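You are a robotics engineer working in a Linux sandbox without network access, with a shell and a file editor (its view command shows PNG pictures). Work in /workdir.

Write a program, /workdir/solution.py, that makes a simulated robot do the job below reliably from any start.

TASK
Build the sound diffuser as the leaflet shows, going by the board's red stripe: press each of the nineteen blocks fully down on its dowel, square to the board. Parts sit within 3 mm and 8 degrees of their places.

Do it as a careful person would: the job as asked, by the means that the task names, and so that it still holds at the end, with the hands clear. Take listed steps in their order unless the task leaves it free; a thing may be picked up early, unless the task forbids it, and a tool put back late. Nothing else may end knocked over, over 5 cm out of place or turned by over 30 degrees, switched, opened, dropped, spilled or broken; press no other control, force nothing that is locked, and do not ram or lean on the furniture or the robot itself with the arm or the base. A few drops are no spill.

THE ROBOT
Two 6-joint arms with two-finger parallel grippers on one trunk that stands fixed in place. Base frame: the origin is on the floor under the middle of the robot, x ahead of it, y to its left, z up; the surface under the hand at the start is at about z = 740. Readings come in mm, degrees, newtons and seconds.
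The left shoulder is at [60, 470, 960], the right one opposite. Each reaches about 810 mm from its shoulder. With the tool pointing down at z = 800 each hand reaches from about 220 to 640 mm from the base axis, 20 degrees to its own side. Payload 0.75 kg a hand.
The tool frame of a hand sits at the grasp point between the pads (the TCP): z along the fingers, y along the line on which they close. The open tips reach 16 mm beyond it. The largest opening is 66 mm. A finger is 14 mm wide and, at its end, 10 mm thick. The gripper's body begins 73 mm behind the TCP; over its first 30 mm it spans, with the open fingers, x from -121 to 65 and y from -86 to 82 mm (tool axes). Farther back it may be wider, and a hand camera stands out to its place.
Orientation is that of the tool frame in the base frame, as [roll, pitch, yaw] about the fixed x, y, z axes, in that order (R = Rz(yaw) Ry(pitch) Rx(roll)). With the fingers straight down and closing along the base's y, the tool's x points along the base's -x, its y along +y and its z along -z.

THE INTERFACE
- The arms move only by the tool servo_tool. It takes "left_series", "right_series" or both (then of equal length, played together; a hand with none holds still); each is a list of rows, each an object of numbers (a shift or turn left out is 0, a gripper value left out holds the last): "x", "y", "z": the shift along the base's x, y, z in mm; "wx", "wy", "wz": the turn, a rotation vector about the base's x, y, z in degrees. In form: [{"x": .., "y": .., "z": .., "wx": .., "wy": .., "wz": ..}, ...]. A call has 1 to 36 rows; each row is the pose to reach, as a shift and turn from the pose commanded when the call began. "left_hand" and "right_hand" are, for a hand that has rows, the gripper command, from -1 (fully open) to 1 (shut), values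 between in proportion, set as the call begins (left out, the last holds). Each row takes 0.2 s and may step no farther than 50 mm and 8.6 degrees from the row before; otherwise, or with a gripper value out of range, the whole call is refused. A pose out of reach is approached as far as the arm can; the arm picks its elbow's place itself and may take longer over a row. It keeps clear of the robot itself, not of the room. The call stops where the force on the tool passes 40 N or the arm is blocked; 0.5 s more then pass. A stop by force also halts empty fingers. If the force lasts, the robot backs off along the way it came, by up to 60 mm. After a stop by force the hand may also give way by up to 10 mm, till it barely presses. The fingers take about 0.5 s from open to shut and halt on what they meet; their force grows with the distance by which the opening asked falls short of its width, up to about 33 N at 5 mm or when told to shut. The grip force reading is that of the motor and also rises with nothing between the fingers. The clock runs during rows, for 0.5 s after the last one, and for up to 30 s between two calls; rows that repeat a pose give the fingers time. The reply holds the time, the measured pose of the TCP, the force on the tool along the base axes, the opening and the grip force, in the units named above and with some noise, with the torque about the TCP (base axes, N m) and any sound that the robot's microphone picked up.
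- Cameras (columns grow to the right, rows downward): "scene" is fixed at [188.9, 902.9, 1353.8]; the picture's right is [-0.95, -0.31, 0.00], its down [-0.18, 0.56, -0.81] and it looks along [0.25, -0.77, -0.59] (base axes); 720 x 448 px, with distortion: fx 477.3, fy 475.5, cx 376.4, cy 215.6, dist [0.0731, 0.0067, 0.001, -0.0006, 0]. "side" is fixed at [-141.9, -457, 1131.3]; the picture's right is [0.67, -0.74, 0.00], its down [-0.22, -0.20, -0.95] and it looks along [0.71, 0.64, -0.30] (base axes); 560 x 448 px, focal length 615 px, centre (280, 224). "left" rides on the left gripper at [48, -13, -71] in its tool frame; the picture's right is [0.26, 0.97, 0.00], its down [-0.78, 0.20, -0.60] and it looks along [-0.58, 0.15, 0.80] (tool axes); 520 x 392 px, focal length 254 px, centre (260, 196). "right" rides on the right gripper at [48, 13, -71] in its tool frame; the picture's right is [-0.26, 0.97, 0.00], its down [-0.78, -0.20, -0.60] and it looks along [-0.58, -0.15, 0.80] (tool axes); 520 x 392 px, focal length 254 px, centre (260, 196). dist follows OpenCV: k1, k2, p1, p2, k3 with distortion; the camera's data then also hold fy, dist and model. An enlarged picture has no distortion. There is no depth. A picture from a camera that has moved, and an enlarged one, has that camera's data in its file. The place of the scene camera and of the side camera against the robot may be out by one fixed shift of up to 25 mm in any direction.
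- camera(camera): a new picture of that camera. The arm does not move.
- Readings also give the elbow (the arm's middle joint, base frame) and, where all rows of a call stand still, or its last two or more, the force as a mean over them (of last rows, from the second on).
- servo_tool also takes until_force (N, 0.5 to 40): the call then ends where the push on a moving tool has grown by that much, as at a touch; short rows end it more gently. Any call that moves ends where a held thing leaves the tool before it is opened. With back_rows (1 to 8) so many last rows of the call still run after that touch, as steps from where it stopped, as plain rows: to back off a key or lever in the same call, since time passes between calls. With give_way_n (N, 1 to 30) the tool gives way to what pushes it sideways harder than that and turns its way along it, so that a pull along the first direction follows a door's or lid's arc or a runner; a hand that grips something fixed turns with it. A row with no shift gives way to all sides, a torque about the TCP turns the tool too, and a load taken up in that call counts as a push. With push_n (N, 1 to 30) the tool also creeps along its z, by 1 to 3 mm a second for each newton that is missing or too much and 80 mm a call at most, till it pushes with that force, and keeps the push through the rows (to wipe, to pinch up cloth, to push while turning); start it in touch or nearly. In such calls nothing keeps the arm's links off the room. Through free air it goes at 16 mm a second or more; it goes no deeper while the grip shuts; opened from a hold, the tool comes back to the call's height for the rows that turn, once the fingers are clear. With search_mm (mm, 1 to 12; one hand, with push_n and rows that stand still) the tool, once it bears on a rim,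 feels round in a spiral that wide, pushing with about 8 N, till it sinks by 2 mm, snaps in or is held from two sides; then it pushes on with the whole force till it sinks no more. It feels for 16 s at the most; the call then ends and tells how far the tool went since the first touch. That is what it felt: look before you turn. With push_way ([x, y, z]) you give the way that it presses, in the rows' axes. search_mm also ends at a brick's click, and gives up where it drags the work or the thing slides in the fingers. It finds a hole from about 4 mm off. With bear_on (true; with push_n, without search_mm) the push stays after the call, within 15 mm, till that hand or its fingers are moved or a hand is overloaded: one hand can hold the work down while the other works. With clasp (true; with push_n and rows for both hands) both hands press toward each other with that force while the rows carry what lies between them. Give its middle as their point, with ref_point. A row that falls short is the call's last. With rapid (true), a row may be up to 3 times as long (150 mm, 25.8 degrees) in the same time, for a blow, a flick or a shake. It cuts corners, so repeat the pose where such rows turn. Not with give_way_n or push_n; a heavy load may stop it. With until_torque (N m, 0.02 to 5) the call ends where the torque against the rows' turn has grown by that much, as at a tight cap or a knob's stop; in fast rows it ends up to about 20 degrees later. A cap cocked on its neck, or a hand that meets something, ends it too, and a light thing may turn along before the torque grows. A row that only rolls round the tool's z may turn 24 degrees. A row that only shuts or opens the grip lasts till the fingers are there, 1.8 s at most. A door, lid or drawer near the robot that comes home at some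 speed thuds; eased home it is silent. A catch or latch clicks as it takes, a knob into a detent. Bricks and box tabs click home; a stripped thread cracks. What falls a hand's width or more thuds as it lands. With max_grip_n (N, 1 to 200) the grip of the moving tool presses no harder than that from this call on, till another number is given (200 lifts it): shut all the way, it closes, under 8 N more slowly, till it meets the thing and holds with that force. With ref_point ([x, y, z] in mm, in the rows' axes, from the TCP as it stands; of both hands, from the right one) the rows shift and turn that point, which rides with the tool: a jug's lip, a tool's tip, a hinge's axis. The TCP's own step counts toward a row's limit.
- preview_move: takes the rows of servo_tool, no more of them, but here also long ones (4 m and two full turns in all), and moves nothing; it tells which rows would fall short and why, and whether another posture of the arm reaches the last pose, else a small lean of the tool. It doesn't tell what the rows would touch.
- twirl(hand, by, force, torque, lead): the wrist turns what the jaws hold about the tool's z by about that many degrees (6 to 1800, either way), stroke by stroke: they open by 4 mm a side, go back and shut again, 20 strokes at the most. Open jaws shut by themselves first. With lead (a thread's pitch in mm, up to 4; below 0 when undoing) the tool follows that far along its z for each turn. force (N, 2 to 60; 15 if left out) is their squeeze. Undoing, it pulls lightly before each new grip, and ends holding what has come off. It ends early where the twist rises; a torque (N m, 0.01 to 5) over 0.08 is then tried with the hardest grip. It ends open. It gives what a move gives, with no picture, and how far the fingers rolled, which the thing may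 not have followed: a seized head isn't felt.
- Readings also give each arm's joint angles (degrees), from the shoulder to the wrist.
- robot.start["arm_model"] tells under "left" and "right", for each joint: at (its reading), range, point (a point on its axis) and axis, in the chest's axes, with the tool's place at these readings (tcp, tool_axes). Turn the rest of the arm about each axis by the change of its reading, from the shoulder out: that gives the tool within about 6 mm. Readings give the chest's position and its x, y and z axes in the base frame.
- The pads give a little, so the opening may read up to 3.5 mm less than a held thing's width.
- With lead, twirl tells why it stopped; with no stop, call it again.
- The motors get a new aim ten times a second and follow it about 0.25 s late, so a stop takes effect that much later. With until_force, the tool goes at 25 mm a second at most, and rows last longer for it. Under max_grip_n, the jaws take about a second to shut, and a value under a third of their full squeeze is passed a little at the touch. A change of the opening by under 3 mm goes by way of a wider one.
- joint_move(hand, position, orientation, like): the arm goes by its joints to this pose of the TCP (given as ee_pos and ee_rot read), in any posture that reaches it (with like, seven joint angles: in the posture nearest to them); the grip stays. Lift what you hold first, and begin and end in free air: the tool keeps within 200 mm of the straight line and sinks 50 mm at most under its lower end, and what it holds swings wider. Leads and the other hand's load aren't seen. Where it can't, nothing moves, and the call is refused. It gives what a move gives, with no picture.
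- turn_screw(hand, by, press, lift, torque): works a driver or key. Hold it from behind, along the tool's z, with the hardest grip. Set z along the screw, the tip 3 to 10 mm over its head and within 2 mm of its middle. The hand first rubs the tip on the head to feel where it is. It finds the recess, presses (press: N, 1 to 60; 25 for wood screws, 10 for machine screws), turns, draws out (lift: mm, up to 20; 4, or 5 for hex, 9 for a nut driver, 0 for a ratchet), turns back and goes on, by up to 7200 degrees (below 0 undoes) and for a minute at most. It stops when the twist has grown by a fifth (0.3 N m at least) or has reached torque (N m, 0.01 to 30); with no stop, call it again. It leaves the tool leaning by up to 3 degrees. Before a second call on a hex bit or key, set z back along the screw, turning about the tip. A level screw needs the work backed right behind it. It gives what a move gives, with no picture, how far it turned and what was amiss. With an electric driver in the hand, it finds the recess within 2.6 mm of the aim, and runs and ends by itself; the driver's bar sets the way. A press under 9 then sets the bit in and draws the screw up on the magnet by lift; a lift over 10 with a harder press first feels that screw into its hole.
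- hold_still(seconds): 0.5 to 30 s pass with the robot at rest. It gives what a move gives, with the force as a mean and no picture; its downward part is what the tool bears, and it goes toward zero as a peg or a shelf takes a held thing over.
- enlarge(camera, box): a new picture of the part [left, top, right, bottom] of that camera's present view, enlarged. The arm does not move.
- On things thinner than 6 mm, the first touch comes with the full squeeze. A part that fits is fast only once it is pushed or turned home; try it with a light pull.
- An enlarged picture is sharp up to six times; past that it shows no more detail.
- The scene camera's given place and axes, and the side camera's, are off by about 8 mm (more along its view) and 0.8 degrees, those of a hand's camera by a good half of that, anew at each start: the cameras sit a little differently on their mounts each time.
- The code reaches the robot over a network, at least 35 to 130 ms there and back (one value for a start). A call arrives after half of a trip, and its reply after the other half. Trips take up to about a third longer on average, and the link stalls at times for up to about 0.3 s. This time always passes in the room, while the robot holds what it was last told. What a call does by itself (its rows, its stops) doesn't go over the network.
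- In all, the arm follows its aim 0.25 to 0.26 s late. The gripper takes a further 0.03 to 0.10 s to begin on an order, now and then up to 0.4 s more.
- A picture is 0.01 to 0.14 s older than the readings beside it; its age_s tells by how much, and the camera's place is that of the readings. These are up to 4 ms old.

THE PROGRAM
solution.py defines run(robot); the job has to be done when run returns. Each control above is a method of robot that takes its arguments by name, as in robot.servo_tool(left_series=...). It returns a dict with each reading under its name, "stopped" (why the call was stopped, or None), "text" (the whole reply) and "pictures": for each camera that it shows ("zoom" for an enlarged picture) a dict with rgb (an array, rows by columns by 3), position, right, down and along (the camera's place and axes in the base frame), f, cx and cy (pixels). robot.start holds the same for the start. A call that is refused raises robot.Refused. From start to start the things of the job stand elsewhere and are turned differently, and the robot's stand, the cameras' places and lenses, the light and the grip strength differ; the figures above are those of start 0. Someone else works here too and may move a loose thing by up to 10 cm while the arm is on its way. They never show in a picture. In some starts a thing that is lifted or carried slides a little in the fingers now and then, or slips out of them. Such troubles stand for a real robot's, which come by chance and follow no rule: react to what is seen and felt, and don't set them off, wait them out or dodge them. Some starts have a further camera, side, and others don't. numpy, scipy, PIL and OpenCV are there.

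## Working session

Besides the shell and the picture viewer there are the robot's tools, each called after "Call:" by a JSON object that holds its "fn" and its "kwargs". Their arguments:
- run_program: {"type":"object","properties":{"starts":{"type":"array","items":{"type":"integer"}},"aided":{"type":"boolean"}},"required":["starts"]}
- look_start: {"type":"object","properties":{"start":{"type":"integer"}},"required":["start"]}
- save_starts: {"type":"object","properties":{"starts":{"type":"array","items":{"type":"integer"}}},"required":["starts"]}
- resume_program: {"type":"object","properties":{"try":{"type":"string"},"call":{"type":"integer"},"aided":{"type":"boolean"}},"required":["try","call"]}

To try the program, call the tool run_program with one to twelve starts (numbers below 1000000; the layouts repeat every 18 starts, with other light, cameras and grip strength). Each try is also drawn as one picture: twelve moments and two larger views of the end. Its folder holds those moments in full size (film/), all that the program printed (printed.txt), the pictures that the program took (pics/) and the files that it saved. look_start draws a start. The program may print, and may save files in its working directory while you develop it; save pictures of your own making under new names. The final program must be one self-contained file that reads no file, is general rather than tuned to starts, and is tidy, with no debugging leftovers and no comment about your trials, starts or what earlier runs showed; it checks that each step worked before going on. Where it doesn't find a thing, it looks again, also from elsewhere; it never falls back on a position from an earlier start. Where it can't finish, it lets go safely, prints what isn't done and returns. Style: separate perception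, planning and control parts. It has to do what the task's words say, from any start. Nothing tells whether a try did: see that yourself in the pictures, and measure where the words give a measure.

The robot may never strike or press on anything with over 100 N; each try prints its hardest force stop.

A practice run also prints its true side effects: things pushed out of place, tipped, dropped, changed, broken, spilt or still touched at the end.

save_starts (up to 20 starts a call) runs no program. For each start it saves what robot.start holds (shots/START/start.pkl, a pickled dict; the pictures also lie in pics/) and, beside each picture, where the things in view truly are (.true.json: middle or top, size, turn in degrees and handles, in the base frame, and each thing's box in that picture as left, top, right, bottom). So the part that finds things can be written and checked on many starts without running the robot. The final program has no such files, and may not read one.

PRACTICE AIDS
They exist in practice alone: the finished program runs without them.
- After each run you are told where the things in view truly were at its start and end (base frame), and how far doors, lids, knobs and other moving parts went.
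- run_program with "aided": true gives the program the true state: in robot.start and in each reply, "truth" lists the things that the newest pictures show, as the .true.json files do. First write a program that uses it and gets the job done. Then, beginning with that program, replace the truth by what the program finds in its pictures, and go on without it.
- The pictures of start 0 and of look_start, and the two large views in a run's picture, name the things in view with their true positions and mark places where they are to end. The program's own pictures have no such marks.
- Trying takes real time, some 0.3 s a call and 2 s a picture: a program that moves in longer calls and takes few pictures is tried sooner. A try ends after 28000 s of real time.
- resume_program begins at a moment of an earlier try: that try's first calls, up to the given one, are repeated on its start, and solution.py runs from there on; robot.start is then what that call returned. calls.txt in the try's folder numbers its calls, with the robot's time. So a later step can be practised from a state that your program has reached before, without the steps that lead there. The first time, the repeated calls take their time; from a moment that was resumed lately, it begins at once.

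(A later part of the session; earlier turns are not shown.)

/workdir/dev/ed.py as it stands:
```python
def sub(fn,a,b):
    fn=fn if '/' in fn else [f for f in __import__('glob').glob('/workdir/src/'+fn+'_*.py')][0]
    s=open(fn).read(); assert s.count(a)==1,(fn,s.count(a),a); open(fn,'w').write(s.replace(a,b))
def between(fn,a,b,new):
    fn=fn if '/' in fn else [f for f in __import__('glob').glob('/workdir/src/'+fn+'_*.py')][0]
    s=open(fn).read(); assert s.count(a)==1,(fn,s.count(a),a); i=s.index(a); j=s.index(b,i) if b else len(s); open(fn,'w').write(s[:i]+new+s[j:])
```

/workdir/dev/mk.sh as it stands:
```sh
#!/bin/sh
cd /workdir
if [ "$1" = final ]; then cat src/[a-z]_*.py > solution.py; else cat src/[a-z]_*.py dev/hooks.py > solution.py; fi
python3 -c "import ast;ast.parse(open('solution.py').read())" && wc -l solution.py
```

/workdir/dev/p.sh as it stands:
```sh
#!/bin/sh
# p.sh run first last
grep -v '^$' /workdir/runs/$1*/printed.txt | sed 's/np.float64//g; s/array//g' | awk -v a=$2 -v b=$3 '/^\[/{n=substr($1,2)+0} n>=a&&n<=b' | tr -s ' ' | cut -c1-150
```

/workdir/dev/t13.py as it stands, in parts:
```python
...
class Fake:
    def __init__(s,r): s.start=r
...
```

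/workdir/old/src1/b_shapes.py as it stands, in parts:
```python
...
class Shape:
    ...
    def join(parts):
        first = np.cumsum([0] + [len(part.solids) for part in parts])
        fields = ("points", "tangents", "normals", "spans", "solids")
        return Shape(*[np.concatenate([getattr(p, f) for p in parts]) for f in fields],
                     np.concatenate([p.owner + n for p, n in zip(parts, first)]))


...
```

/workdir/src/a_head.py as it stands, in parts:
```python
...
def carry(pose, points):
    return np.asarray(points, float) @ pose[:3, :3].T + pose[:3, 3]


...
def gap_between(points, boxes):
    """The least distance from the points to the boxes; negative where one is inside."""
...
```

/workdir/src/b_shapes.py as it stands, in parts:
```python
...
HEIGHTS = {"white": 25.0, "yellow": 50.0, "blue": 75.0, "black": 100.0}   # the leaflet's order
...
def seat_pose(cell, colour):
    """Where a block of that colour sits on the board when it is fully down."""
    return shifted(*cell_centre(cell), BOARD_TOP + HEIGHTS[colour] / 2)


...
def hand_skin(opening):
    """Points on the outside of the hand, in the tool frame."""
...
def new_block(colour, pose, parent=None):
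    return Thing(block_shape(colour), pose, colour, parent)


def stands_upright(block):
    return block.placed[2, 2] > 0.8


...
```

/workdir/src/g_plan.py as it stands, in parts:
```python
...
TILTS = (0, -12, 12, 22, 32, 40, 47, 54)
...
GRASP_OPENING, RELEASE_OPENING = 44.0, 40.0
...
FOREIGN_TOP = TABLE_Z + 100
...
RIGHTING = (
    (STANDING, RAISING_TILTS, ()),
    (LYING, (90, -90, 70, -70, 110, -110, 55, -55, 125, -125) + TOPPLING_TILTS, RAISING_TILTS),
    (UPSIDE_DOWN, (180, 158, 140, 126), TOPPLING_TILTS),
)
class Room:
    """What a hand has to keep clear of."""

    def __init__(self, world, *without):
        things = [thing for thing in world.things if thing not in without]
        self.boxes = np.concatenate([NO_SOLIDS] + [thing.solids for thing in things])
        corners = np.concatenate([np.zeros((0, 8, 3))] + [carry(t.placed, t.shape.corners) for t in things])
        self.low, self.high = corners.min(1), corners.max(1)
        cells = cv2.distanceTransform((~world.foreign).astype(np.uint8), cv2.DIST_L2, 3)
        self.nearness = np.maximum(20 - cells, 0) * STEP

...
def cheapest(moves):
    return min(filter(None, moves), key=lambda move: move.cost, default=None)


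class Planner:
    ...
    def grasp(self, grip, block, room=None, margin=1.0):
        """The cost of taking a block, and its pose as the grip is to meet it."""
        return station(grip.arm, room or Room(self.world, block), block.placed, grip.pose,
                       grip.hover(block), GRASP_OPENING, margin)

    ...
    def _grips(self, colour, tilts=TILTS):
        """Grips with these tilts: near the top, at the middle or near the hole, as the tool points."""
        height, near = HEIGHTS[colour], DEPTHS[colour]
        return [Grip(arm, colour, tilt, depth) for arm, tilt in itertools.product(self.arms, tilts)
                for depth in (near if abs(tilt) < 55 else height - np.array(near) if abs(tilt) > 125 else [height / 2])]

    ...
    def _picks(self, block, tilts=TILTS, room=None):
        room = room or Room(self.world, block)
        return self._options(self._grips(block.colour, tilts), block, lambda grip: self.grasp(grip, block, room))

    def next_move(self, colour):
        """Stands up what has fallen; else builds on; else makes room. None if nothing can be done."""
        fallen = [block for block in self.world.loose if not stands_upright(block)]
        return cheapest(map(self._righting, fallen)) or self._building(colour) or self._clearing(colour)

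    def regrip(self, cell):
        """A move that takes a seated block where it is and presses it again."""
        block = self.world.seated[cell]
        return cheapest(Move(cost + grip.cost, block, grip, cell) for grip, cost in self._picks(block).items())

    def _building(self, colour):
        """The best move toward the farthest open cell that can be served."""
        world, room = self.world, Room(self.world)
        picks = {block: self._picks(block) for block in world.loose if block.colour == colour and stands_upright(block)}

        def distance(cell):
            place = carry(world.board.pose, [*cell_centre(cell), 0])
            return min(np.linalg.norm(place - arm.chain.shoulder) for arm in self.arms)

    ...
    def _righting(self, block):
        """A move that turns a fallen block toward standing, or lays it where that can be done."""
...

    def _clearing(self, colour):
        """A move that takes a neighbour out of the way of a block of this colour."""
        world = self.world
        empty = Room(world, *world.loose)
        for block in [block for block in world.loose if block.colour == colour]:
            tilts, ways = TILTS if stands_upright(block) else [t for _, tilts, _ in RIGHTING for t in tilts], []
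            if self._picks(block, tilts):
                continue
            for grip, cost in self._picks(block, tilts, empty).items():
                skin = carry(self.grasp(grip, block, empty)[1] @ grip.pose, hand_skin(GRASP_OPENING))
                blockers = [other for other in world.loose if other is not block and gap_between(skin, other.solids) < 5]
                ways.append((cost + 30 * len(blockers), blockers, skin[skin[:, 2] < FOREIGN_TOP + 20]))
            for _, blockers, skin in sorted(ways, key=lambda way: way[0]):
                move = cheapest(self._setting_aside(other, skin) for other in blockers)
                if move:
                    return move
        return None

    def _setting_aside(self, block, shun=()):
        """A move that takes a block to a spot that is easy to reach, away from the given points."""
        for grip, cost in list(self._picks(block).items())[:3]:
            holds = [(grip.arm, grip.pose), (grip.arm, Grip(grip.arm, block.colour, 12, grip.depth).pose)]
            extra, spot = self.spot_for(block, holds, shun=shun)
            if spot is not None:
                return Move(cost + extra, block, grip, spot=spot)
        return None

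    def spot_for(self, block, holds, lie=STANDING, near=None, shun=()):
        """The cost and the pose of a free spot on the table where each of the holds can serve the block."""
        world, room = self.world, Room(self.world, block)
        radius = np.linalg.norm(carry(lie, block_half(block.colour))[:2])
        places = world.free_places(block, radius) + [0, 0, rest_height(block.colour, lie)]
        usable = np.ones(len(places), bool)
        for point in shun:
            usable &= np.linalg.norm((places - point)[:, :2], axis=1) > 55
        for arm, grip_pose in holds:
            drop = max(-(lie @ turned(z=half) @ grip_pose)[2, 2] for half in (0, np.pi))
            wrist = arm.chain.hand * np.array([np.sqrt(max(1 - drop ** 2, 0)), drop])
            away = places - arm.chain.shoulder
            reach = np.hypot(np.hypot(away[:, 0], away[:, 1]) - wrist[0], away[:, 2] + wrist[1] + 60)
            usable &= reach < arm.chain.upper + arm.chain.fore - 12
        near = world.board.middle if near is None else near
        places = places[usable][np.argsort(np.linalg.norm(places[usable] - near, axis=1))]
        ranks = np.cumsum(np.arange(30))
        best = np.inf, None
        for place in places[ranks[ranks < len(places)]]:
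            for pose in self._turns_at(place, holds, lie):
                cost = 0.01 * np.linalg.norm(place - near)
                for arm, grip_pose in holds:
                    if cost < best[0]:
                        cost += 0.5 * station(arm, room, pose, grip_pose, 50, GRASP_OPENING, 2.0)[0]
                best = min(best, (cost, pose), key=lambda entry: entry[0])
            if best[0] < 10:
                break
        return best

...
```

```bash
cd /workdir && python3 - <<'E'
exec(open('dev/ed.py').read())
sub('g','''    def __init__(self, world, *without):
        things = [thing for thing in world.things if thing not in without]
''','''    def __init__(self, world, *without, extra=()):
        things = [thing for thing in (*world.things, *extra) if thing not in without]
''')
between('g',"    def next_move(self, colour):","    def regrip(",'''    def next_move(self, colour):
        """Stands up what has fallen, fetches what would get walled in, builds on, or makes room; else None."""
        loose = self.world.loose
        return (cheapest(self._righting(block) for block in loose if not stands_upright(block))
                or cheapest(self._setting_aside(block) for block in loose if self._gets_walled_in(block))
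                or self._building(colour)
                or cheapest(self._clearing(block) for block in loose if block.colour == colour))

    def _gets_walled_in(self, block):
        """Will the blocks that go onto the board before this one stand in the way of every grip?"""
        world = self.world
        built = [new_block(colour, seat_pose(cell, colour), world.board) for cell, colour in world.plan.items()
                 if HEIGHTS[colour] <= HEIGHTS[block.colour]]
        room = Room(world, *world.loose, extra=built)
        return stands_upright(block) and all(
            self.grasp(grip, block, room, 2.0)[1] is None for grip in self._grips(block.colour))

''')
between('g',"    def _clearing(self, colour):","    def _setting_aside(",'''    def _clearing(self, block):
        """A move that takes a block to an easier spot, or first takes a neighbour out of its way."""
        world = self.world
        empty = Room(world, *world.loose)
        tilts, ways = TILTS if stands_upright(block) else [tilt for _, tilts, _ in RIGHTING for tilt in tilts], []
        if self._picks(block):
            return self._setting_aside(block)
        for grip, cost in self._picks(block, tilts, empty).items():
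            skin = carry(self.grasp(grip, block, empty)[1] @ grip.pose, hand_skin(GRASP_OPENING))
            blockers = [other for other in world.loose if other is not block and gap_between(skin, other.solids) < 5]
            ways.append((cost + 30 * len(blockers), blockers, skin[skin[:, 2] < FOREIGN_TOP + 20]))
        for _, blockers, skin in sorted(ways, key=lambda way: way[0]):
            move = cheapest(self._setting_aside(other, skin) for other in blockers)
            if move:
                return move
        return None

''')
sub('g',"""            extra, spot = self.spot_for(block, holds, shun=shun)
""","""            extra, spot = self.spot_for(block, holds, near=block.middle, shun=[*shun, block.middle])
""")
E
(timeout 550 python3 dev/t13.py 010_start4 010_start8 7 0 1 2 3 4 5 6 2>&1 | cut -c1-400 > v/a.txt) & timeout 550 python3 dev/t13.py 010_start16 16 8 9 10 11 12 13 14 15 17 2>&1 | cut -c1-400; wait; cat v/a.txt
```

```text
010_start16 24s max 1.5 blu!L47>(12) whiL12(28) whiL-12(32) whiL12(34) whiL-12(37) whiR12>(64) yelL32(44) yelR0>(31) bluR22>(36) bluR32>(49) blaL22(45) blaL22(37) blaR47>(72)
white [484.  -36.  752.5] -107.0 [('r', 22, 11, 15)]
(-2, -1) [501.1  230.06 740.  ] [('l', 0, 11, 4), ('l', -12, 11, 8), ('l', 12, 11, 8)]
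16 20s max 2.0 whiL12(29) whiL12(30) whiL12(37) whiR0>(60) whiL12(32) FAILwhite yelL32(50) yelR0>(31) bluR22>(39) bluR22>(39) bluR54>(96) blaL22(52)
8 21s max 1.5 whiL12(30) whiL12(31) whiL12(42) whiR0>(53) bla!L0>(3) yelL32(51) yelR0>(29) bluR0>(33) bluR12>(30) bluR32>(60) blaL32(54)
9 13s max 1.1 yelL12(28) yelR12>(31)
10 16s max 1.4 bluR0>(36)
11 17s max 1.3 whiR0>(51) yelL12(26) bluR12>(34) bla!L12>(3)
12 17s max 1.3 whiL0(25) whiR0>(38) yelR0>(30) bluR0>(32) bluL22(37) blaL22(30)
13 19s max 1.7 yelR0>(30) bluR0>(32) bluL22(36) blaL22(36)
14 19s max 1.4 whiL0(25) whiR0>(38) yelR0>(32) bluR0>(33) blaL40>(63)
15 26s max 1.6 whiL0(27) whiL12(29) whiR0(25) whiR0>(39) yelL22(25) yelR0>(27) bluR0>(30) bluR0>(29) bla!R12>(3) bluR22(36) blaR22>(38)
17 19s max 1.4 yelR0>(29) bluR0>(31) bluR32>(49) blaL40>(75)
010_start4 25s max 1.6 whiL12(30) whiR0>(40) yelR0>(31) bluR47>(68) bla!R22>(4) bluR40>(65) blaR0>(33)
010_start8 23s max 1.5 whiL12(30) whiL12(30) whiL0(38) whiL12(39) whiR0>(40) yelL32(47) yelR12>(34) bluR0>(34) bluR-12>(38) bluR22>(49) blaL32(54) blaR0>(32)
7 25s max 1.4 whiR22(46) yel!L-12>(8) yelR0>(38) bla!L22>(3) bluR32>(40) bla!L12>(1) bla!L54>(12) bluL22(34)
0 22s max 1.4 whiR0>(53) blu!R0>(1) yelR0>(30) bluR0>(31) bluR12>(32) bluR22>(41)
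1 16s max 1.4 bluL22(31) bluR0>(35) blaL22(31)
2 21s max 1.5 whiR0>(37) yelR0>(37) yelL22(38) bluR0>(35) blaL22(25) blaL40>(58)
3 25s max 1.7 whiR12(31) whiR0>(38) yelL12(26) yelR0>(28) bluR0>(27) bluR0>(31) blaR40>(54)
4 17s max 1.2 whiL12(30) whiL0(34) whiR0>(40) yelR0>(29) bluR40>(55) bluR47>(68)
5 20s max 1.5 whiR0>(51) yel!L0>(4) bluR0>(31) bluR0>(35) blaL40>(65)
6 19s max 1.4 whiR0>(38) yelR0>(32) bluR0>(32) bla!L12>(2) blaL22(26)
```

```bash
cd /workdir && python3 - <<'E'
exec(open('dev/ed.py').read())
sub('g',"50, GRASP_OPENING, 2.0)[0]","50, GRASP_OPENING, 1.5)[0]")
sub('g',"self.grasp(grip, block, room, 2.0)[1]","self.grasp(grip, block, room, 1.5)[1]")
E
timeout 550 python3 dev/t13.py 010_start16 16  2>&1 | cut -c1-400; dev/mk.sh
```

```text
010_start16 21s max 1.4 blu!L47>(12) whiL12(28) whiL-12(32) whiL12(34) whiL-12(37) whiR22>(56) yelL32(44) yelR0>(31) bluR22>(36) bluR32>(49) blaL22(45) blaL22(37) blaR47>(72)
16 17s max 1.3 whiL12(29) whiL12(30) whiL12(37) whiR0>(60) whiL12(32) whiR22>(57) yelL32(50) yelR0>(31) bluR22>(38) bluR22>(39) bluR54>(96) blaL22(52)
2340 solution.py
```

Call:
{"fn": "run_program", "kwargs": {"starts": [4,8,11,16,7,15], "aided": true}}

```text
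start 4: the program ran to its end; ended at 1499 s after 658 calls; force stops 0; side effects: none; picture: runs/013_start4/film.png
truly, at the start (base frame, mm): diffuser board middle [456.0, 170.0, 755.0], turned -90.0 degrees; short diffuser block middle [373.0, 323.0, 752.0], turned -83.0 degrees; short diffuser block middle [316.0, -61.0, 752.0], turned -114.0 degrees; short diffuser block middle [314.0, 321.0, 752.0], turned -149.0 degrees; short diffuser block middle [366.0, -153.0, 752.0], turned -17.0 degrees; short diffuser block middle [365.0, 36.0, 752.0], turned -90.0 degrees; medium diffuser block middle [365.0, 488.0, 765.0], turned -97.0 degrees; medium diffuser block middle [397.0, 389.0, 765.0], turned -152.0 degrees; medium diffuser block middle [459.0, -227.0, 765.0], turned -123.0 degrees; medium diffuser block middle [337.0, 382.0, 765.0], turned -77.0 degrees; medium diffuser block middle [465.0, 23.0, 765.0], turned 11.0 degrees; long diffuser block middle [662.0, -73.0, 777.0], turned 24.0 degrees; long diffuser block middle [575.0, -16.0, 777.0], turned -79.0 degrees; long diffuser block middle [441.0, 456.0, 777.0], turned -142.0 degrees; long diffuser block middle [400.0, -72.0, 777.0], turned -71.0 degrees; long diffuser block middle [562.0, 406.0, 777.0], turned 130.0 degrees
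truly, at the end (base frame, mm): diffuser board middle [453.0, 173.0, 755.0], turned -90.0 degrees; short diffuser block middle [385.0, 137.0, 771.0], turned -90.0 degrees; short diffuser block middle [493.0, 173.0, 771.0], turned -90.0 degrees; short diffuser block middle [529.0, 209.0, 771.0], turned 180.0 degrees; short diffuser block middle [421.0, 245.0, 771.0], turned -90.0 degrees; short diffuser block middle [457.0, 101.0, 771.0], turned 0.0 degrees; medium diffuser block middle [457.0, 137.0, 783.0], turned -180.0 degrees; medium diffuser block middle [421.0, 173.0, 783.0], turned 180.0 degrees; medium diffuser block middle [385.0, 245.0, 783.0], turned 180.0 degrees; medium diffuser block middle [493.0, 209.0, 783.0], turned 179.0 degrees; medium diffuser block middle [529.0, 101.0, 783.0], turned 90.0 degrees; long diffuser block middle [457.0, 209.0, 796.0], turned 0.0 degrees; long diffuser block middle [385.0, 173.0, 796.0], turned -90.0 degrees; long diffuser block middle [493.0, 137.0, 796.0], turned -180.0 degrees; long diffuser block middle [421.0, 101.0, 796.0], turned 0.0 degrees; long diffuser block middle [529.0, 245.0, 796.0], turned -90.0 degrees

start 8: the program ran to its end; ended at 1449 s after 654 calls; force stops 0; side effects: none; picture: runs/013_start8/film.png
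truly, at the start (base frame, mm): diffuser board middle [503.0, 131.0, 755.0], turned -86.0 degrees; short diffuser block middle [446.0, 303.0, 752.0], turned -76.0 degrees; short diffuser block middle [355.0, -61.0, 752.0], turned -93.0 degrees; short diffuser block middle [345.0, 248.0, 752.0], turned -88.0 degrees; short diffuser block middle [363.0, -173.0, 752.0], turned -89.0 degrees; short diffuser block middle [339.0, 7.0, 752.0], turned 40.0 degrees; medium diffuser block middle [322.0, 447.0, 765.0], turned 21.0 degrees; medium diffuser block middle [407.0, 360.0, 765.0], turned -74.0 degrees; medium diffuser block middle [438.0, -183.0, 765.0], turned 70.0 degrees; medium diffuser block middle [339.0, 332.0, 765.0], turned -87.0 degrees; medium diffuser block middle [425.0, -39.0, 765.0], turned 132.0 degrees; long diffuser block middle [573.0, -174.0, 777.0], turned -4.0 degrees; long diffuser block middle [534.0, -51.0, 777.0], turned -171.0 degrees; long diffuser block middle [415.0, 429.0, 777.0], turned 65.0 degrees; long diffuser block middle [423.0, -101.0, 777.0], turned -78.0 degrees; long diffuser block middle [596.0, 387.0, 777.0], turned 158.0 degrees
truly, at the end (base frame, mm): diffuser board middle [501.0, 134.0, 755.0], turned -86.0 degrees; short diffuser block middle [541.0, 137.0, 771.0], turned 4.0 degrees; short diffuser block middle [465.0, 204.0, 771.0], turned -87.0 degrees; short diffuser block middle [575.0, 175.0, 771.0], turned -87.0 degrees; short diffuser block middle [436.0, 94.0, 771.0], turned 93.0 degrees; short diffuser block middle [510.0, 62.0, 771.0], turned 93.0 degrees; medium diffuser block middle [539.0, 172.0, 783.0], turned -87.0 degrees; medium diffuser block middle [508.0, 98.0, 783.0], turned -176.0 degrees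; medium diffuser block middle [429.0, 201.0, 783.0], turned 93.0 degrees; medium diffuser block middle [469.0, 132.0, 783.0], turned -176.0 degrees; medium diffuser block middle [582.0, 67.0, 783.0], turned -176.0 degrees; long diffuser block middle [503.0, 170.0, 796.0], turned 94.0 degrees; long diffuser block middle [434.0, 130.0, 796.0], turned -87.0 degrees; long diffuser block middle [544.0, 101.0, 796.0], turned 94.0 degrees; long diffuser block middle [573.0, 211.0, 796.0], turned -176.0 degrees; long diffuser block middle [474.0, 60.0, 796.0], turned -86.0 degrees

start 11: the program ran to its end; ended at 1269 s after 535 calls; force stops 0; side effects: none; picture: runs/013_start11/film.png
truly, at the start (base frame, mm): diffuser board middle [390.0, 240.0, 755.0], turned 90.0 degrees; short diffuser block middle [392.0, 380.0, 752.0], turned -88.0 degrees; short diffuser block middle [347.0, -3.0, 752.0], turned -88.0 degrees; short diffuser block middle [301.0, 379.0, 752.0], turned -96.0 degrees; short diffuser block middle [306.0, -119.0, 752.0], turned -28.0 degrees; short diffuser block middle [323.0, 68.0, 752.0], turned -73.0 degrees; medium diffuser block middle [315.0, 527.0, 765.0], turned 66.0 degrees; medium diffuser block middle [451.0, 396.0, 765.0], turned -126.0 degrees; medium diffuser block middle [382.0, -77.0, 765.0], turned -70.0 degrees; medium diffuser block middle [309.0, 442.0, 765.0], turned 0.0 degrees; medium diffuser block middle [408.0, 81.0, 765.0], turned -82.0 degrees; long diffuser block middle [517.0, -68.0, 777.0], turned 101.0 degrees; long diffuser block middle [489.0, 40.0, 777.0], turned -35.0 degrees; long diffuser block middle [386.0, 520.0, 777.0], turned -90.0 degrees; long diffuser block middle [409.0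, -1.0, 777.0], turned -162.0 degrees; long diffuser block middle [521.0, 391.0, 777.0], turned -129.0 degrees
truly, at the end (base frame, mm): diffuser board middle [389.0, 240.0, 755.0], turned 89.0 degrees; short diffuser block middle [421.0, 168.0, 771.0], turned -91.0 degrees; short diffuser block middle [386.0, 312.0, 770.0], turned -91.0 degrees; short diffuser block middle [349.0, 241.0, 771.0], turned -1.0 degrees; short diffuser block middle [313.0, 205.0, 771.0], turned 179.0 degrees; short diffuser block middle [458.0, 276.0, 771.0], turned -1.0 degrees; medium diffuser block middle [386.0, 276.0, 783.0], turned -1.0 degrees; medium diffuser block middle [421.0, 240.0, 783.0], turned -91.0 degrees; medium diffuser block middle [314.0, 313.0, 783.0], turned 179.0 degrees; medium diffuser block middle [457.0, 168.0, 783.0], turned -1.0 degrees; medium diffuser block middle [349.0, 205.0, 783.0], turned -1.0 degrees; long diffuser block middle [350.0, 277.0, 796.0], turned 179.0 degrees; long diffuser block middle [313.0, 169.0, 796.0], turned 89.0 degrees; long diffuser block middle [385.0, 204.0, 796.0], turned -91.0 degrees; long diffuser block middle [422.0, 312.0, 796.0], turned 89.0 degrees; long diffuser block middle [457.0, 240.0, 796.0], turned -91.0 degrees

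start 16: the program ran to its end; ended at 1363 s after 649 calls; force stops 0; side effects: none; picture: runs/013_start16/film.png
truly, at the start (base frame, mm): diffuser board middle [528.0, 156.0, 755.0], turned -94.0 degrees; short diffuser block middle [501.0, 308.0, 752.0], turned -84.0 degrees; short diffuser block middle [391.0, -58.0, 752.0], turned 176.0 degrees; short diffuser block middle [368.0, 183.0, 752.0], turned 177.0 degrees; short diffuser block middle [484.0, -36.0, 752.0], turned -107.0 degrees; short diffuser block middle [370.0, 66.0, 752.0], turned -25.0 degrees; medium diffuser block middle [391.0, 526.0, 765.0], turned 128.0 degrees; medium diffuser block middle [479.0, 403.0, 765.0], turned -75.0 degrees; medium diffuser block middle [500.0, -126.0, 765.0], turned -121.0 degrees; medium diffuser block middle [418.0, 401.0, 765.0], turned 135.0 degrees; medium diffuser block middle [411.0, 0.0, 765.0], turned -70.0 degrees; long diffuser block middle [592.0, -150.0, 777.0], turned -22.0 degrees; long diffuser block middle [546.0, 15.0, 777.0], turned -92.0 degrees; long diffuser block middle [513.0, 483.0, 777.0], turned 143.0 degrees; long diffuser block middle [542.0, -44.0, 777.0], turned -108.0 degrees; long diffuser block middle [540.0, 367.0, 777.0], turned -121.0 degrees
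truly, at the end (base frame, mm): diffuser board middle [526.0, 158.0, 755.0], turned -94.0 degrees; short diffuser block middle [456.0, 127.0, 771.0], turned -95.0 degrees; short diffuser block middle [566.0, 156.0, 771.0], turned -94.0 degrees; short diffuser block middle [525.0, 86.0, 771.0], turned -4.0 degrees; short diffuser block middle [499.0, 233.0, 771.0], turned -4.0 degrees; short diffuser block middle [605.0, 189.0, 771.0], turned -4.0 degrees; medium diffuser block middle [569.0, 192.0, 783.0], turned 86.0 degrees; medium diffuser block middle [528.0, 122.0, 783.0], turned 176.0 degrees; medium diffuser block middle [463.0, 235.0, 783.0], turned -94.0 degrees; medium diffuser block middle [494.0, 161.0, 783.0], turned 176.0 degrees; medium diffuser block middle [597.0, 81.0, 783.0], turned -4.0 degrees; long diffuser block middle [533.0, 194.0, 796.0], turned -4.0 degrees; long diffuser block middle [564.0, 120.0, 796.0], turned 86.0 degrees; long diffuser block middle [489.0, 89.0, 796.0], turned 86.0 degrees; long diffuser block middle [458.0, 163.0, 796.0], turned -94.0 degrees; long diffuser block middle [607.0, 225.0, 796.0], turned -94.0 degrees

start 7: the program ran to its end; ended at 1315 s after 581 calls; force stops 0; side effects: none; picture: runs/013_start7/film.png
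truly, at the start (base frame, mm): diffuser board middle [366.0, 173.0, 755.0], turned -93.0 degrees; short diffuser block middle [427.0, 354.0, 752.0], turned -90.0 degrees; short diffuser block middle [314.0, -37.0, 752.0], turned 47.0 degrees; short diffuser block middle [320.0, 328.0, 752.0], turned -85.0 degrees; short diffuser block middle [325.0, -180.0, 752.0], turned -157.0 degrees; short diffuser block middle [378.0, 26.0, 752.0], turned -107.0 degrees; medium diffuser block middle [288.0, 499.0, 765.0], turned 149.0 degrees; medium diffuser block middle [441.0, 404.0, 765.0], turned -95.0 degrees; medium diffuser block middle [449.0, -150.0, 765.0], turned -155.0 degrees; medium diffuser block middle [303.0, 402.0, 765.0], turned 4.0 degrees; medium diffuser block middle [435.0, 3.0, 765.0], turned 177.0 degrees; long diffuser block middle [612.0, -105.0, 777.0], turned 39.0 degrees; long diffuser block middle [575.0, 48.0, 777.0], turned 59.0 degrees; long diffuser block middle [353.0, 466.0, 777.0], turned -111.0 degrees; long diffuser block middle [421.0, -54.0, 777.0], turned -72.0 degrees; long diffuser block middle [511.0, 431.0, 777.0], turned 144.0 degrees
truly, at the end (base frame, mm): diffuser board middle [364.0, 178.0, 755.0], turned -92.0 degrees; short diffuser block middle [295.0, 145.0, 771.0], turned -93.0 degrees; short diffuser block middle [365.0, 106.0, 771.0], turned 87.0 degrees; short diffuser block middle [442.0, 210.0, 771.0], turned -93.0 degrees; short diffuser block middle [335.0, 251.0, 771.0], turned 177.0 degrees; short diffuser block middle [404.0, 176.0, 771.0], turned -93.0 degrees; medium diffuser block middle [406.0, 212.0, 783.0], turned -3.0 degrees; medium diffuser block middle [437.0, 103.0, 783.0], turned -93.0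 degrees; medium diffuser block middle [299.0, 253.0, 783.0], turned -93.0 degrees; medium diffuser block middle [367.0, 142.0, 783.0], turned -92.0 degrees; medium diffuser block middle [332.0, 179.0, 783.0], turned -93.0 degrees; long diffuser block middle [296.0, 181.0, 796.0], turned 88.0 degrees; long diffuser block middle [370.0, 214.0, 796.0], turned -93.0 degrees; long diffuser block middle [402.0, 140.0, 796.0], turned -93.0 degrees; long diffuser block middle [443.0, 246.0, 796.0], turned -93.0 degrees; long diffuser block middle [329.0, 107.0, 796.0], turned 177.0 degrees

start 15: the program ran to its end; ended at 1829 s after 729 calls; force stops 0; side effects: none; picture: runs/013_start15/film.png
truly, at the start (base frame, mm): diffuser board middle [405.0, 74.0, 755.0], turned -93.0 degrees; short diffuser block middle [414.0, 235.0, 752.0], turned -148.0 degrees; short diffuser block middle [305.0, -152.0, 752.0], turned -173.0 degrees; short diffuser block middle [287.0, 235.0, 752.0], turned 103.0 degrees; short diffuser block middle [390.0, -325.0, 752.0], turned -9.0 degrees; short diffuser block middle [296.0, -93.0, 752.0], turned 47.0 degrees; medium diffuser block middle [353.0, 407.0, 765.0], turned -150.0 degrees; medium diffuser block middle [328.0, 293.0, 765.0], turned -74.0 degrees; medium diffuser block middle [379.0, -243.0, 765.0], turned 130.0 degrees; medium diffuser block middle [349.0, 217.0, 765.0], turned -95.0 degrees; medium diffuser block middle [394.0, -73.0, 765.0], turned 80.0 degrees; long diffuser block middle [427.0, -141.0, 777.0], turned 170.0 degrees; long diffuser block middle [515.0, -71.0, 777.0], turned -179.0 degrees; long diffuser block middle [412.0, 386.0, 777.0], turned -105.0 degrees; long diffuser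 block middle [371.0, -158.0, 777.0], turned -94.0 degrees; long diffuser block middle [444.0, 310.0, 777.0], turned 149.0 degrees
truly, at the end (base frame, mm): diffuser board middle [404.0, 75.0, 755.0], turned -92.0 degrees; short diffuser block middle [482.0, 108.0, 771.0], turned 178.0 degrees; short diffuser block middle [375.0, 148.0, 771.0], turned -92.0 degrees; short diffuser block middle [406.0, 3.0, 771.0], turned 87.0 degrees; short diffuser block middle [335.0, 42.0, 771.0], turned -2.0 degrees; short diffuser block middle [444.0, 74.0, 771.0], turned -3.0 degrees; medium diffuser block middle [446.0, 110.0, 783.0], turned 178.0 degrees; medium diffuser block middle [407.0, 39.0, 783.0], turned -92.0 degrees; medium diffuser block middle [339.0, 150.0, 783.0], turned 178.0 degrees; medium diffuser block middle [478.0, 0.0, 783.0], turned -2.0 degrees; medium diffuser block middle [372.0, 76.0, 783.0], turned 88.0 degrees; long diffuser block middle [410.0, 111.0, 796.0], turned -93.0 degrees; long diffuser block middle [336.0, 78.0, 796.0], turned 178.0 degrees; long diffuser block middle [443.0, 38.0, 796.0], turned -92.0 degrees; long diffuser block middle [483.0, 144.0, 796.0], turned -92.0 degrees; long diffuser block middle [370.0, 5.0, 796.0], turned 178.0 degrees
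```

```bash
cd /workdir; cat dev/s.sh; dev/s.sh 013 | cut -c1-220
```

```text
#!/bin/sh
for d in /workdir/runs/$1*; do echo "== $d"; grep -v '^$' $d/printed.txt | sed 's/np.float64//g; s/array//g' | awk '/^\[/{n=$1} !/ glide | look | load |MOVE|SEATED|mount/{print n,$0}' | cut -c1-190; done
== /workdir/runs/013_start11
[226 Trying again: the right arm stopped: out of reach
[535 [535 1269s] END seated 19 worst [0.51 0.8  0.82] real 1174s cpu 168s
== /workdir/runs/013_start15
[729 [729 1829s] END seated 19 worst [0.61 0.89 1.36] real 1656s cpu 223s
== /workdir/runs/013_start16
[649 [649 1363s] END seated 19 worst [0.87 1.45 0.86] real 1256s cpu 159s
== /workdir/runs/013_start4
[658 [658 1499s] END seated 19 worst [0.75 0.79 0.88] real 1380s cpu 186s
== /workdir/runs/013_start7
[305 [305 706s] MEND (1, 1)
[320 [320 728s] MEND (1, 1)
[581 [581 1314s] END seated 19 worst [1.44 1.1  1.41] real 1248s cpu 170s
== /workdir/runs/013_start8
[654 [654 1449s] END seated 19 worst [1.45 0.99 0.92] real 1366s cpu 178s
```

View /workdir/runs/013_start16/film.png

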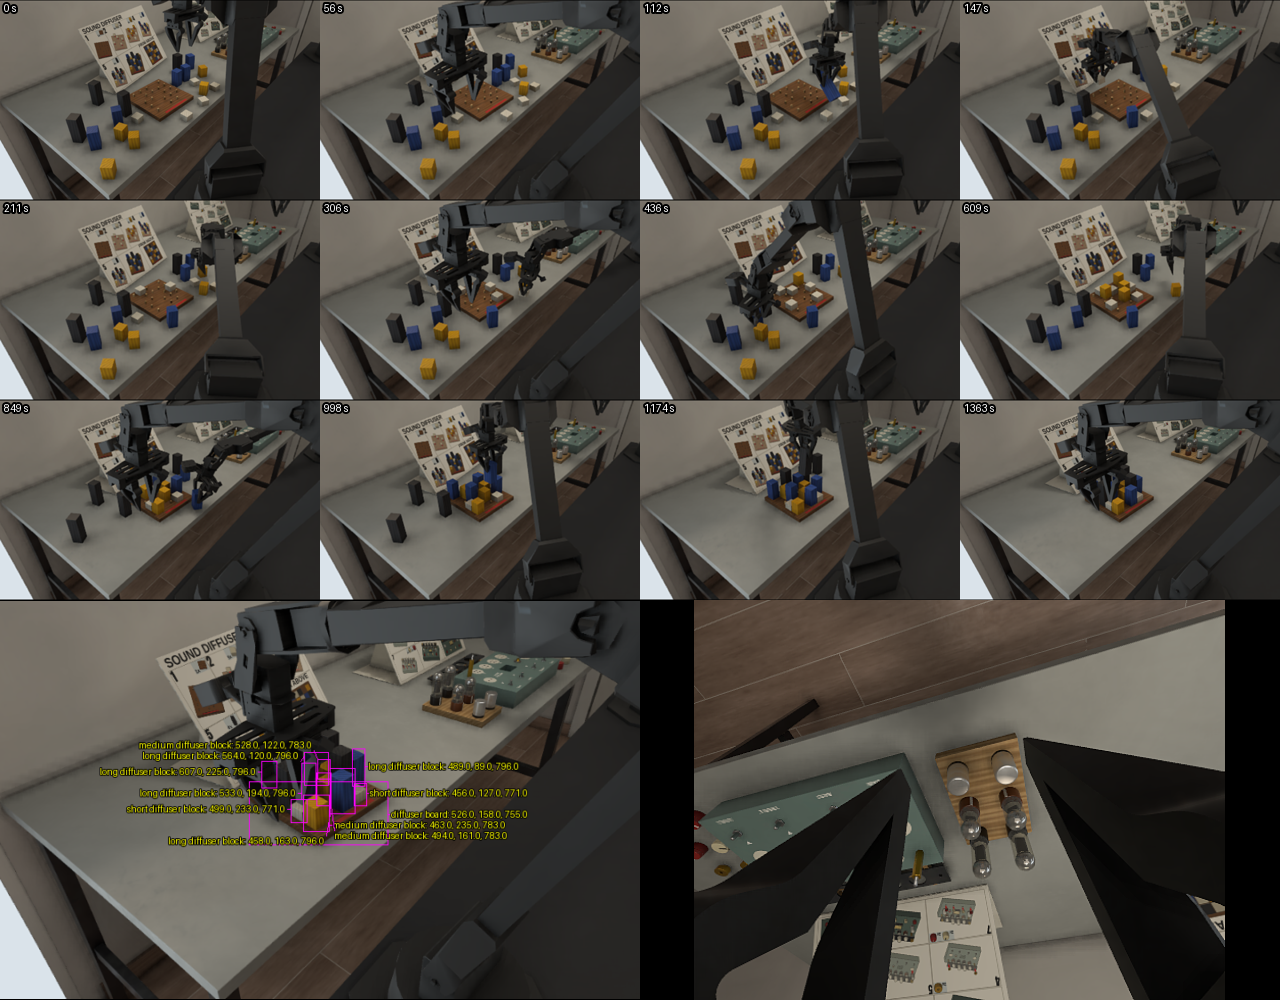

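```bash
cd /workdir && dev/p.sh 013_start7 275 335 | cut -c1-170; echo; dev/p.sh 013_start11 212 240 | cut -c1-170; grep -h SEATED runs/013*/printed.txt | sed 's/.*\] //' | sort | uniq -c
```

```text
[275 642s] look l 1 [-0.22 -0.3 0.54 -0.05 -0.13 -0.01] 803 0.82 [0, 0, 0, 0] 0.7s
[277 649s] look l 1 [-0.08 -0.17 0.02 0. -0.05 -0.06] 1196 0.84 [0, 0, 0, 0] 1.3s
[277 649s] MOVE blue ((7.6), ([358., 468., 778.]), 'left', 0, 24, (1, 1), None) 1.4s
[280 660s] look l 1 [ 0.13 0.58 -0.32 -0.06 0.07 0.14] 351 0.94 [0, 0, 0, 0] 0.4s
[281 662s] glide z837.1 [-0.91 0.01 0.36 -0.21 0.06 -0.35] [ 0.5 -0.4 4.3] snap
[282 665s] glide z799.0 [-1.74 0.43 -0.17 0.03 0.36 -0.11] [-0.1 0.2 4.1] snap
[285 672s] load [ 0.27 0.18 -0.73 0.11 -0.4 0.02] 0.92
[285 672s] look l 1 [ 0.35 -1.51 0.24 0.16 -0.06 -0.2 ] 429 0.85 [0, 0, 1, 0] 1.5s
[287 677s] glide z870.6 [ 0.28 0.1 -0.77 -0.02 0.03 0.12] [-0.4 0.4 1. ] snap
[288 677s] load [ 0.02 -0.04 -0. 0.06 0.02 -0.02] 0.93
[288 677s] look l 1 [ 0.15 0.15 -0.12 0.06 -0.03 -0.01] 330 0.91 [0, 0, 1, 0] 1.2s
[289 680s] glide z859.6 [-0.72 1.44 -0.37 0.07 0.16 -0.03] [-0.6 1.5 3.1] snap
[290 682s] glide z844.6 [-0.6 0.6 0.41 0.11 0.19 -0.16] [-0.2 0.4 2.8] snap
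[291 683s] glide z844.6 [ 0.33 -0.61 -0.6 -0.25 -0.17 -0.1 ] [-1.6 1.5 1.1] snap
[292 684s] glide z844.6 [-0.61 0.08 0.61 0.09 0.17 0.14] [ 1.3 -1.6 -1.8] snap
[293 685s] glide z834.6 [-0.97 0.59 -0.1 0.15 0.19 0.14] [-1.5 0.1 2.9] snap
[294 686s] glide z832.6 [-0.7 0.09 -0.11 0.03 0.12 0.01] [ 0.2 -0.5 3.4] snap
[295 688s] glide z822.6 [ 0.04 0.26 0.08 -0.03 -0.04 0. ] [ 1. -0.7 3.1] snap
[296 690s] glide z814.6 5.0 [ 0.11 0.25 1.47 -0.19 -0.2 0.02] [ 3.5 -2.6 14.5] snap
[298 694s] glide z871.7 [-0.52 0.57 0.7 0.14 -0.11 0.31] [ 1. -0.5 -5.7] snap
[299 694s] look l 1 [-0.08 -0.08 0.04 -0.02 0.01 -0.01] 490 0.90 [0, 0, 0, 0] 1.2s
[299 694s] SEATED (1, 1) [0.65 2.68 0.18] ['snap']
[302 698s] look l 1 [ 0.17 0.1 0.01 -0.02 0.01 0.03] 524 0.91 [0, 0, 0, 0] 1.4s
[303 702s] glide z857.1 [-0.61 1.42 1.24 -0.22 -0.17 -0. ] [ 0. -1. 3.2] snap
[304 704s] glide z806.8 [-1.37 0.59 0.35 0.06 -0.05 -0.17] [-0.4 0.6 3.7] snap
[305 706s] MEND (1, 1)
[306 707s] glide z804.0 5.0 [ 0.43 0.13 2.91 0.14 -0.39 -0.39] [-6.9 5.9 8.4] 
[307 708s] glide z804.0 10.0 [ 0.62 0.06 2.8 0.16 -0.29 -0.38] [-8.9 7.1 17.5] 
[308 710s] glide z804.0 15.0 [ 0.7 0.2 2.7 0.02 -0.47 -0.3 ] [-0.6 0.2 25.4] 
[309 711s] glide z804.0 20.0 [ 0.8 0.15 2.68 0.06 -0.28 -0.29] [-5.4 4.8 25.1] 
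[310 712s] glide z804.0 5.0 [ 0.5 0.15 2.78 0.05 -0.28 -0.29] [-2. 1.6 13.7] 
[311 712s] load [ 0.28 -0.01 1.03 0.43 0.26 -0.36] 0.89
[311 712s] look l 1 [-0.09 0.23 0.17 -0.21 0.09 0.05] 164 0.91 [0, 0, 1, 0] 0.4s
[313 717s] glide z872.0 [ 0.09 0.15 0.93 0.11 -0.13 0.02] [ 3. -3.5 -4.6] 
[314 717s] look l 1 [ 0.1 -0.05 -0.15 0.19 -0.09 -0.04] 491 0.92 [0, 0, 0, 0] 1.1s
[314 717s] SEATED (1, 1) [0.68 2.36 0.11] []
[317 721s] look l 1 [-0.16 0.09 0.07 0. 0.08 -0. ] 538 0.89 [0, 0, 0, 0] 1.2s
[318 724s] glide z856.8 [-1.11 0.85 -0.37 0.07 0.21 -0.12] [ 1.5 -0.5 2.7] 
[319 727s] glide z806.5 [-0.64 0.66 0.72 -0.29 0.01 -0.02] [ 0.8 -1. 3.5] 
[320 728s] MEND (1, 1)
[321 730s] glide z804.2 5.0 [ 0.63 0.39 2.71 0.28 -0.55 -0.02] [-7.2 5.3 9.7] 
[322 731s] glide z804.2 10.0 [ 0.71 0.42 2.68 0.2 -0.44 -0.11] [-2.2 2.8 17.4] 
[323 732s] glide z804.2 15.0 [ 0.76 0.46 2.54 0.03 -0.3 -0.21] [-3.4 1.4 21.2] 
[324 733s] glide z804.2 20.0 [ 0.77 0.43 2.55 0.01 -0.4 -0.22] [ 0.9 0.5 25. ] 
[325 734s] glide z804.2 5.0 [ 0.69 0.36 2.65 0.12 -0.32 -0.2 ] [ 0. 1.5 13.6] 
[326 734s] load [ 0.48 -0.06 0.91 0.55 0.43 -0.31] 0.89
[326 734s] look l 1 [-0.01 0.14 -0.12 -0.23 0.04 0.05] 163 0.93 [0, 0, 1, 0] 0.3s
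[328 740s] glide z872.0 [-0.35 1.04 -0.41 0.2 -0.03 0.08] [ 0.6 -1. -5.3] 
[329 740s] look l 1 [ 0.14 -0.27 -0.04 0.23 -0.07 -0.07] 502 0.92 [0, 0, 0, 0] 1.1s
[329 740s] SEATED (1, 1) [0.39 0.49 0.13] []
[329 740s] MOVE blue ((4.6), ([517., 433., 778.]), 'left', 0, 36, (2, -1), None) 1.2s
[332 749s] look l 1 [ 0.87 1.12 0.22 -0.21 -0.11 0.39] 161 0.90 [0, 0, 0, 0] 1.0s
[333 751s] glide z837.1 [-0.02 1.41 0.21 -0.35 0.06 0.23] [ 0.7 -0.1 4.1] 
[334 754s] glide z787.1 [-0.53 0.9 -0.21 -0.17 0.05 -0. ] [-1. 0.2 3.4] 

[212 516s] glide z802.6 5.0 [-0.23 0.36 0.75 -0.03 -0.09 -0.08] [-0.3 0.9 14.7] snap
[214 520s] glide z845.5 [-1.02 1.06 -1.1 0.13 0.03 -0.24] [ 0.7 -0.3 -6.9] snap
[215 520s] look l 1 [ 0.01 0.09 -0.04 -0.03 0. 0.01] 815 0.90 [0, 0, 0, 0] 0.5s
[215 520s] SEATED (1, 0) [0.08 0.67 0.43] ['snap']
[215 520s] MOVE yellow ((35.1), ([384., -80., 765.]), 'right', 0, 26, None, ([310., 60.])) 1.0s
[219 538s] look r 1 [-0.35 0.22 0.11 0.03 -0.19 0. ] 512 0.89 [0, 0, 0, 0] 0.5s
[220 540s] glide z812.0 [-0.06 -0.57 0.72 -0.02 -0.06 -0.15] [-0.2 -0.2 3.3] 
[221 542s] glide z771.9 [-1.42 -1.91 -1.56 -0.25 0.13 0.23] [-1.1 -3. 2.9] 
[225 557s] load [ 0.43 -0.1 3.02 -0.25 -1.48 0. ] 0.98
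[225 557s] look r 1 [-0.01 0.66 0.47 -0.03 0.08 0.03] 136 0.88 [0, 1, 0, 0] 0.4s
[226 564s] glide z780.2 [-2.39 0.41 8.95 -0.31 0.32 23.17] [-4.3 -8.7 0.8] 
Trying again: the right arm stopped: out of reach
[229 568s] load [-0.08 0.05 0.01 -0.09 0.54 0.19] 0.94
[229 568s] look r 1 [ 0.09 -0.2 0.04 -0.01 0.01 -0. ] 3 0.67 [0, 1, 0, 0] 0.3s
[230 572s] glide z780.2 [-0.21 -1.41 -1.28 -0.19 0.01 -0.11] [-1.7 -3.8 2.4] 
[231 573s] glide z773.2 2.0 [ 0.36 0.68 0.73 0.03 -0.18 -0.02] [-2.3 -3.7 6.4] 
[233 578s] glide z829.0 [-0.14 0.59 0.99 -0.2 0.12 -0. ] [ 1.7 4. -6.3] 
[234 578s] look r 1 [-0.12 -0.28 0.03 0.12 -0.05 -0.01] 71 0.96 [0, 0, 0, 0] 0.3s
[234 578s] MOVE yellow ((2.3), ([310., 61., 765.]), 'left', 0, 26, (2, 2), None) 0.6s
[239 599s] look l 1 [-0.22 -0.83 0.39 0.21 -0.05 0.01] 125 0.93 [0, 0, 0, 0] 0.4s
[240 601s] glide z812.0 [-0.27 -0.85 0.44 0.1 -0.03 0.04] [ 0.4 -2. 3.5] snap
    114 ['snap']
      2 []
```

```bash
cd /workdir && cat > dev/slides.py <<'E'
import sys,glob,re,numpy as np
for d in sorted(sum([glob.glob('/workdir/runs/'+a+'*') for a in sys.argv[1:]],[])):
    out=[];mv='';n=0;big=[]
    for l in open(d+'/printed.txt'):
        if 'MOVE' in l: mv=l.split('MOVE')[1].split()[0];n+=1
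        m=re.match(r'\[(\d+) .*load \[(.*)\] ([\d.]+)',l)
        if m:
            v=np.array(m[2].split(),float)
            if np.linalg.norm(v[:3])>4.5 or abs(v[4])>5 or float(m[3])<0.78: out.append('%s %s x%.0f z%.0f p%.0f s%s'%(m[1],mv[:3],v[0],v[2],v[4],m[3]))
    print(d[-11:],n,'|'.join(out))
E
python3 dev/slides.py 013 010 009; grep -c . runs/013_start15/calls.txt; grep MOVE runs/013_start15/printed.txt | sed 's/np.float64//g; s/array//g' | cut -c1-120
```

```text
/009_start0 25 59 whi x-0 z0 p1 s0.74|240 yel x1 z7 p0 s1.00|436 blu x11 z25 p5 s0.82
010_start11 24 486 bla x7 z8 p5 s0.62|488 bla x-9 z-10 p-2 s0.54|490 bla x0 z1 p2 s0.63|494 bla x1 z2 p-3 s0.68
010_start16 26 
/010_start4 16 227 yel x0 z7 p-0 s0.90|306 blu x0 z5 p-1 s0.90
/010_start8 48 106 whi x1 z1 p-1 s0.77|426 blu x-1 z-5 p-0 s0.88
013_start11 23 
013_start15 24 
013_start16 25 132 whi x0 z-0 p-1 s0.74
/013_start4 25 466 blu x20 z18 p7 s0.75
/013_start7 23 341 blu x0 z-0 p-0 s0.76
/013_start8 25 
729
[80 327s] MOVE white ((27.2), ([284., 239., 752.]), 'left', 0, 11, (2, 0), None) 1.0s
[116 449s] MOVE white ((24.8), ([412., 240., 752.]), 'left', 0, 11, (-1, 2), None) 0.9s
[145 543s] MOVE white ((30.1), ([296., -90., 752.]), 'left', 12, 11, (0, 1), None) 0.9s
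[168 602s] MOVE white ((28.0), ([ 393., -323.,  753.]), 'right', 0, 11, (1, -2), None) 0.9s
[191 650s] MOVE white ((39.8), ([ 305., -149.,  752.]), 'right', 0, 11, None, ([290., -60.])) 0.8s
[204 678s] MOVE white ((11.3), ([291., -60., 753.]), 'left', 0, 11, (-2, -1), None) 0.8s
[228 746s] MOVE yellow ((19.3), ([347., 221., 765.]), 'left', 22, 26, (2, 2), None) 1.5s
[247 788s] MOVE yellow ((8.9), ([325., 298., 765.]), 'left', 0, 12, (1, 0), None) 1.4s
[267 828s] MOVE yellow ((20.1), ([349., 413., 765.]), 'left', 0, 12, (-1, 1), None) 1.2s
[291 874s] MOVE yellow ((26.6), ([394., -69., 765.]), 'left', 22, 12, (0, -1), None) 1.0s
[317 919s] MOVE yellow ((31.5), ([ 380., -241.,  765.]), 'right', 0, 26, None, ([310., -60.])) 0.9s
[330 956s] MOVE yellow ((7.1), ([310., -59., 765.]), 'left', 12, 26, (-2, -2), None) 0.8s
[367 1042s] MOVE blue ((9.3), ([408., 391., 778.]), 'left', 12, 24, (1, 1), None) 1.5s
[391 1092s] MOVE blue ((4.0), ([441., 315., 778.]), 'left', 0, 36, (2, -1), None) 1.4s
[412 1135s] MOVE blue ((34.6), ([ 371., -156.,  778.]), 'right', 0, 36, None, ([310., -60.])) 1.3s
[425 1174s] MOVE blue ((7.2), ([311., -59., 778.]), 'left', 12, 36, (-2, 2), None) 1.1s
[459 1246s] MOVE blue ((33.9), ([ 428., -138.,  778.]), 'right', 0, 36, None, ([310., -60.])) 1.0s
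[472 1283s] MOVE blue ((11.3), ([310., -60., 778.]), 'left', 12, 24, (-1, 0), None) 0.9s
[499 1340s] MOVE blue ((38.1), ([515., -68., 777.]), 'right', 22, 24, (0, -2), None) 1.0s
[529 1423s] MOVE black ((20.0), ([483., 233., 790.]), 'left', -12, 24, (2, 1), None) 2.1s
[565 1497s] MOVE black ((6.5), ([577., 227., 790.]), 'left', 12, 36, (0, 2), None) 1.4s
[639 1614s] MOVE black ((7.7), ([514., 421., 790.]), 'left', 0, 24, (1, -1), None) 1.2s
[666 1671s] MOVE black ((36.0), ([ 496., -158.,  790.]), 'right', 0, 36, None, ([310., -60.])) 1.3s
[680 1717s] MOVE black ((7.1), ([310., -60., 790.]), 'left', 12, 36, (-2, 0), None) 1.0s
```

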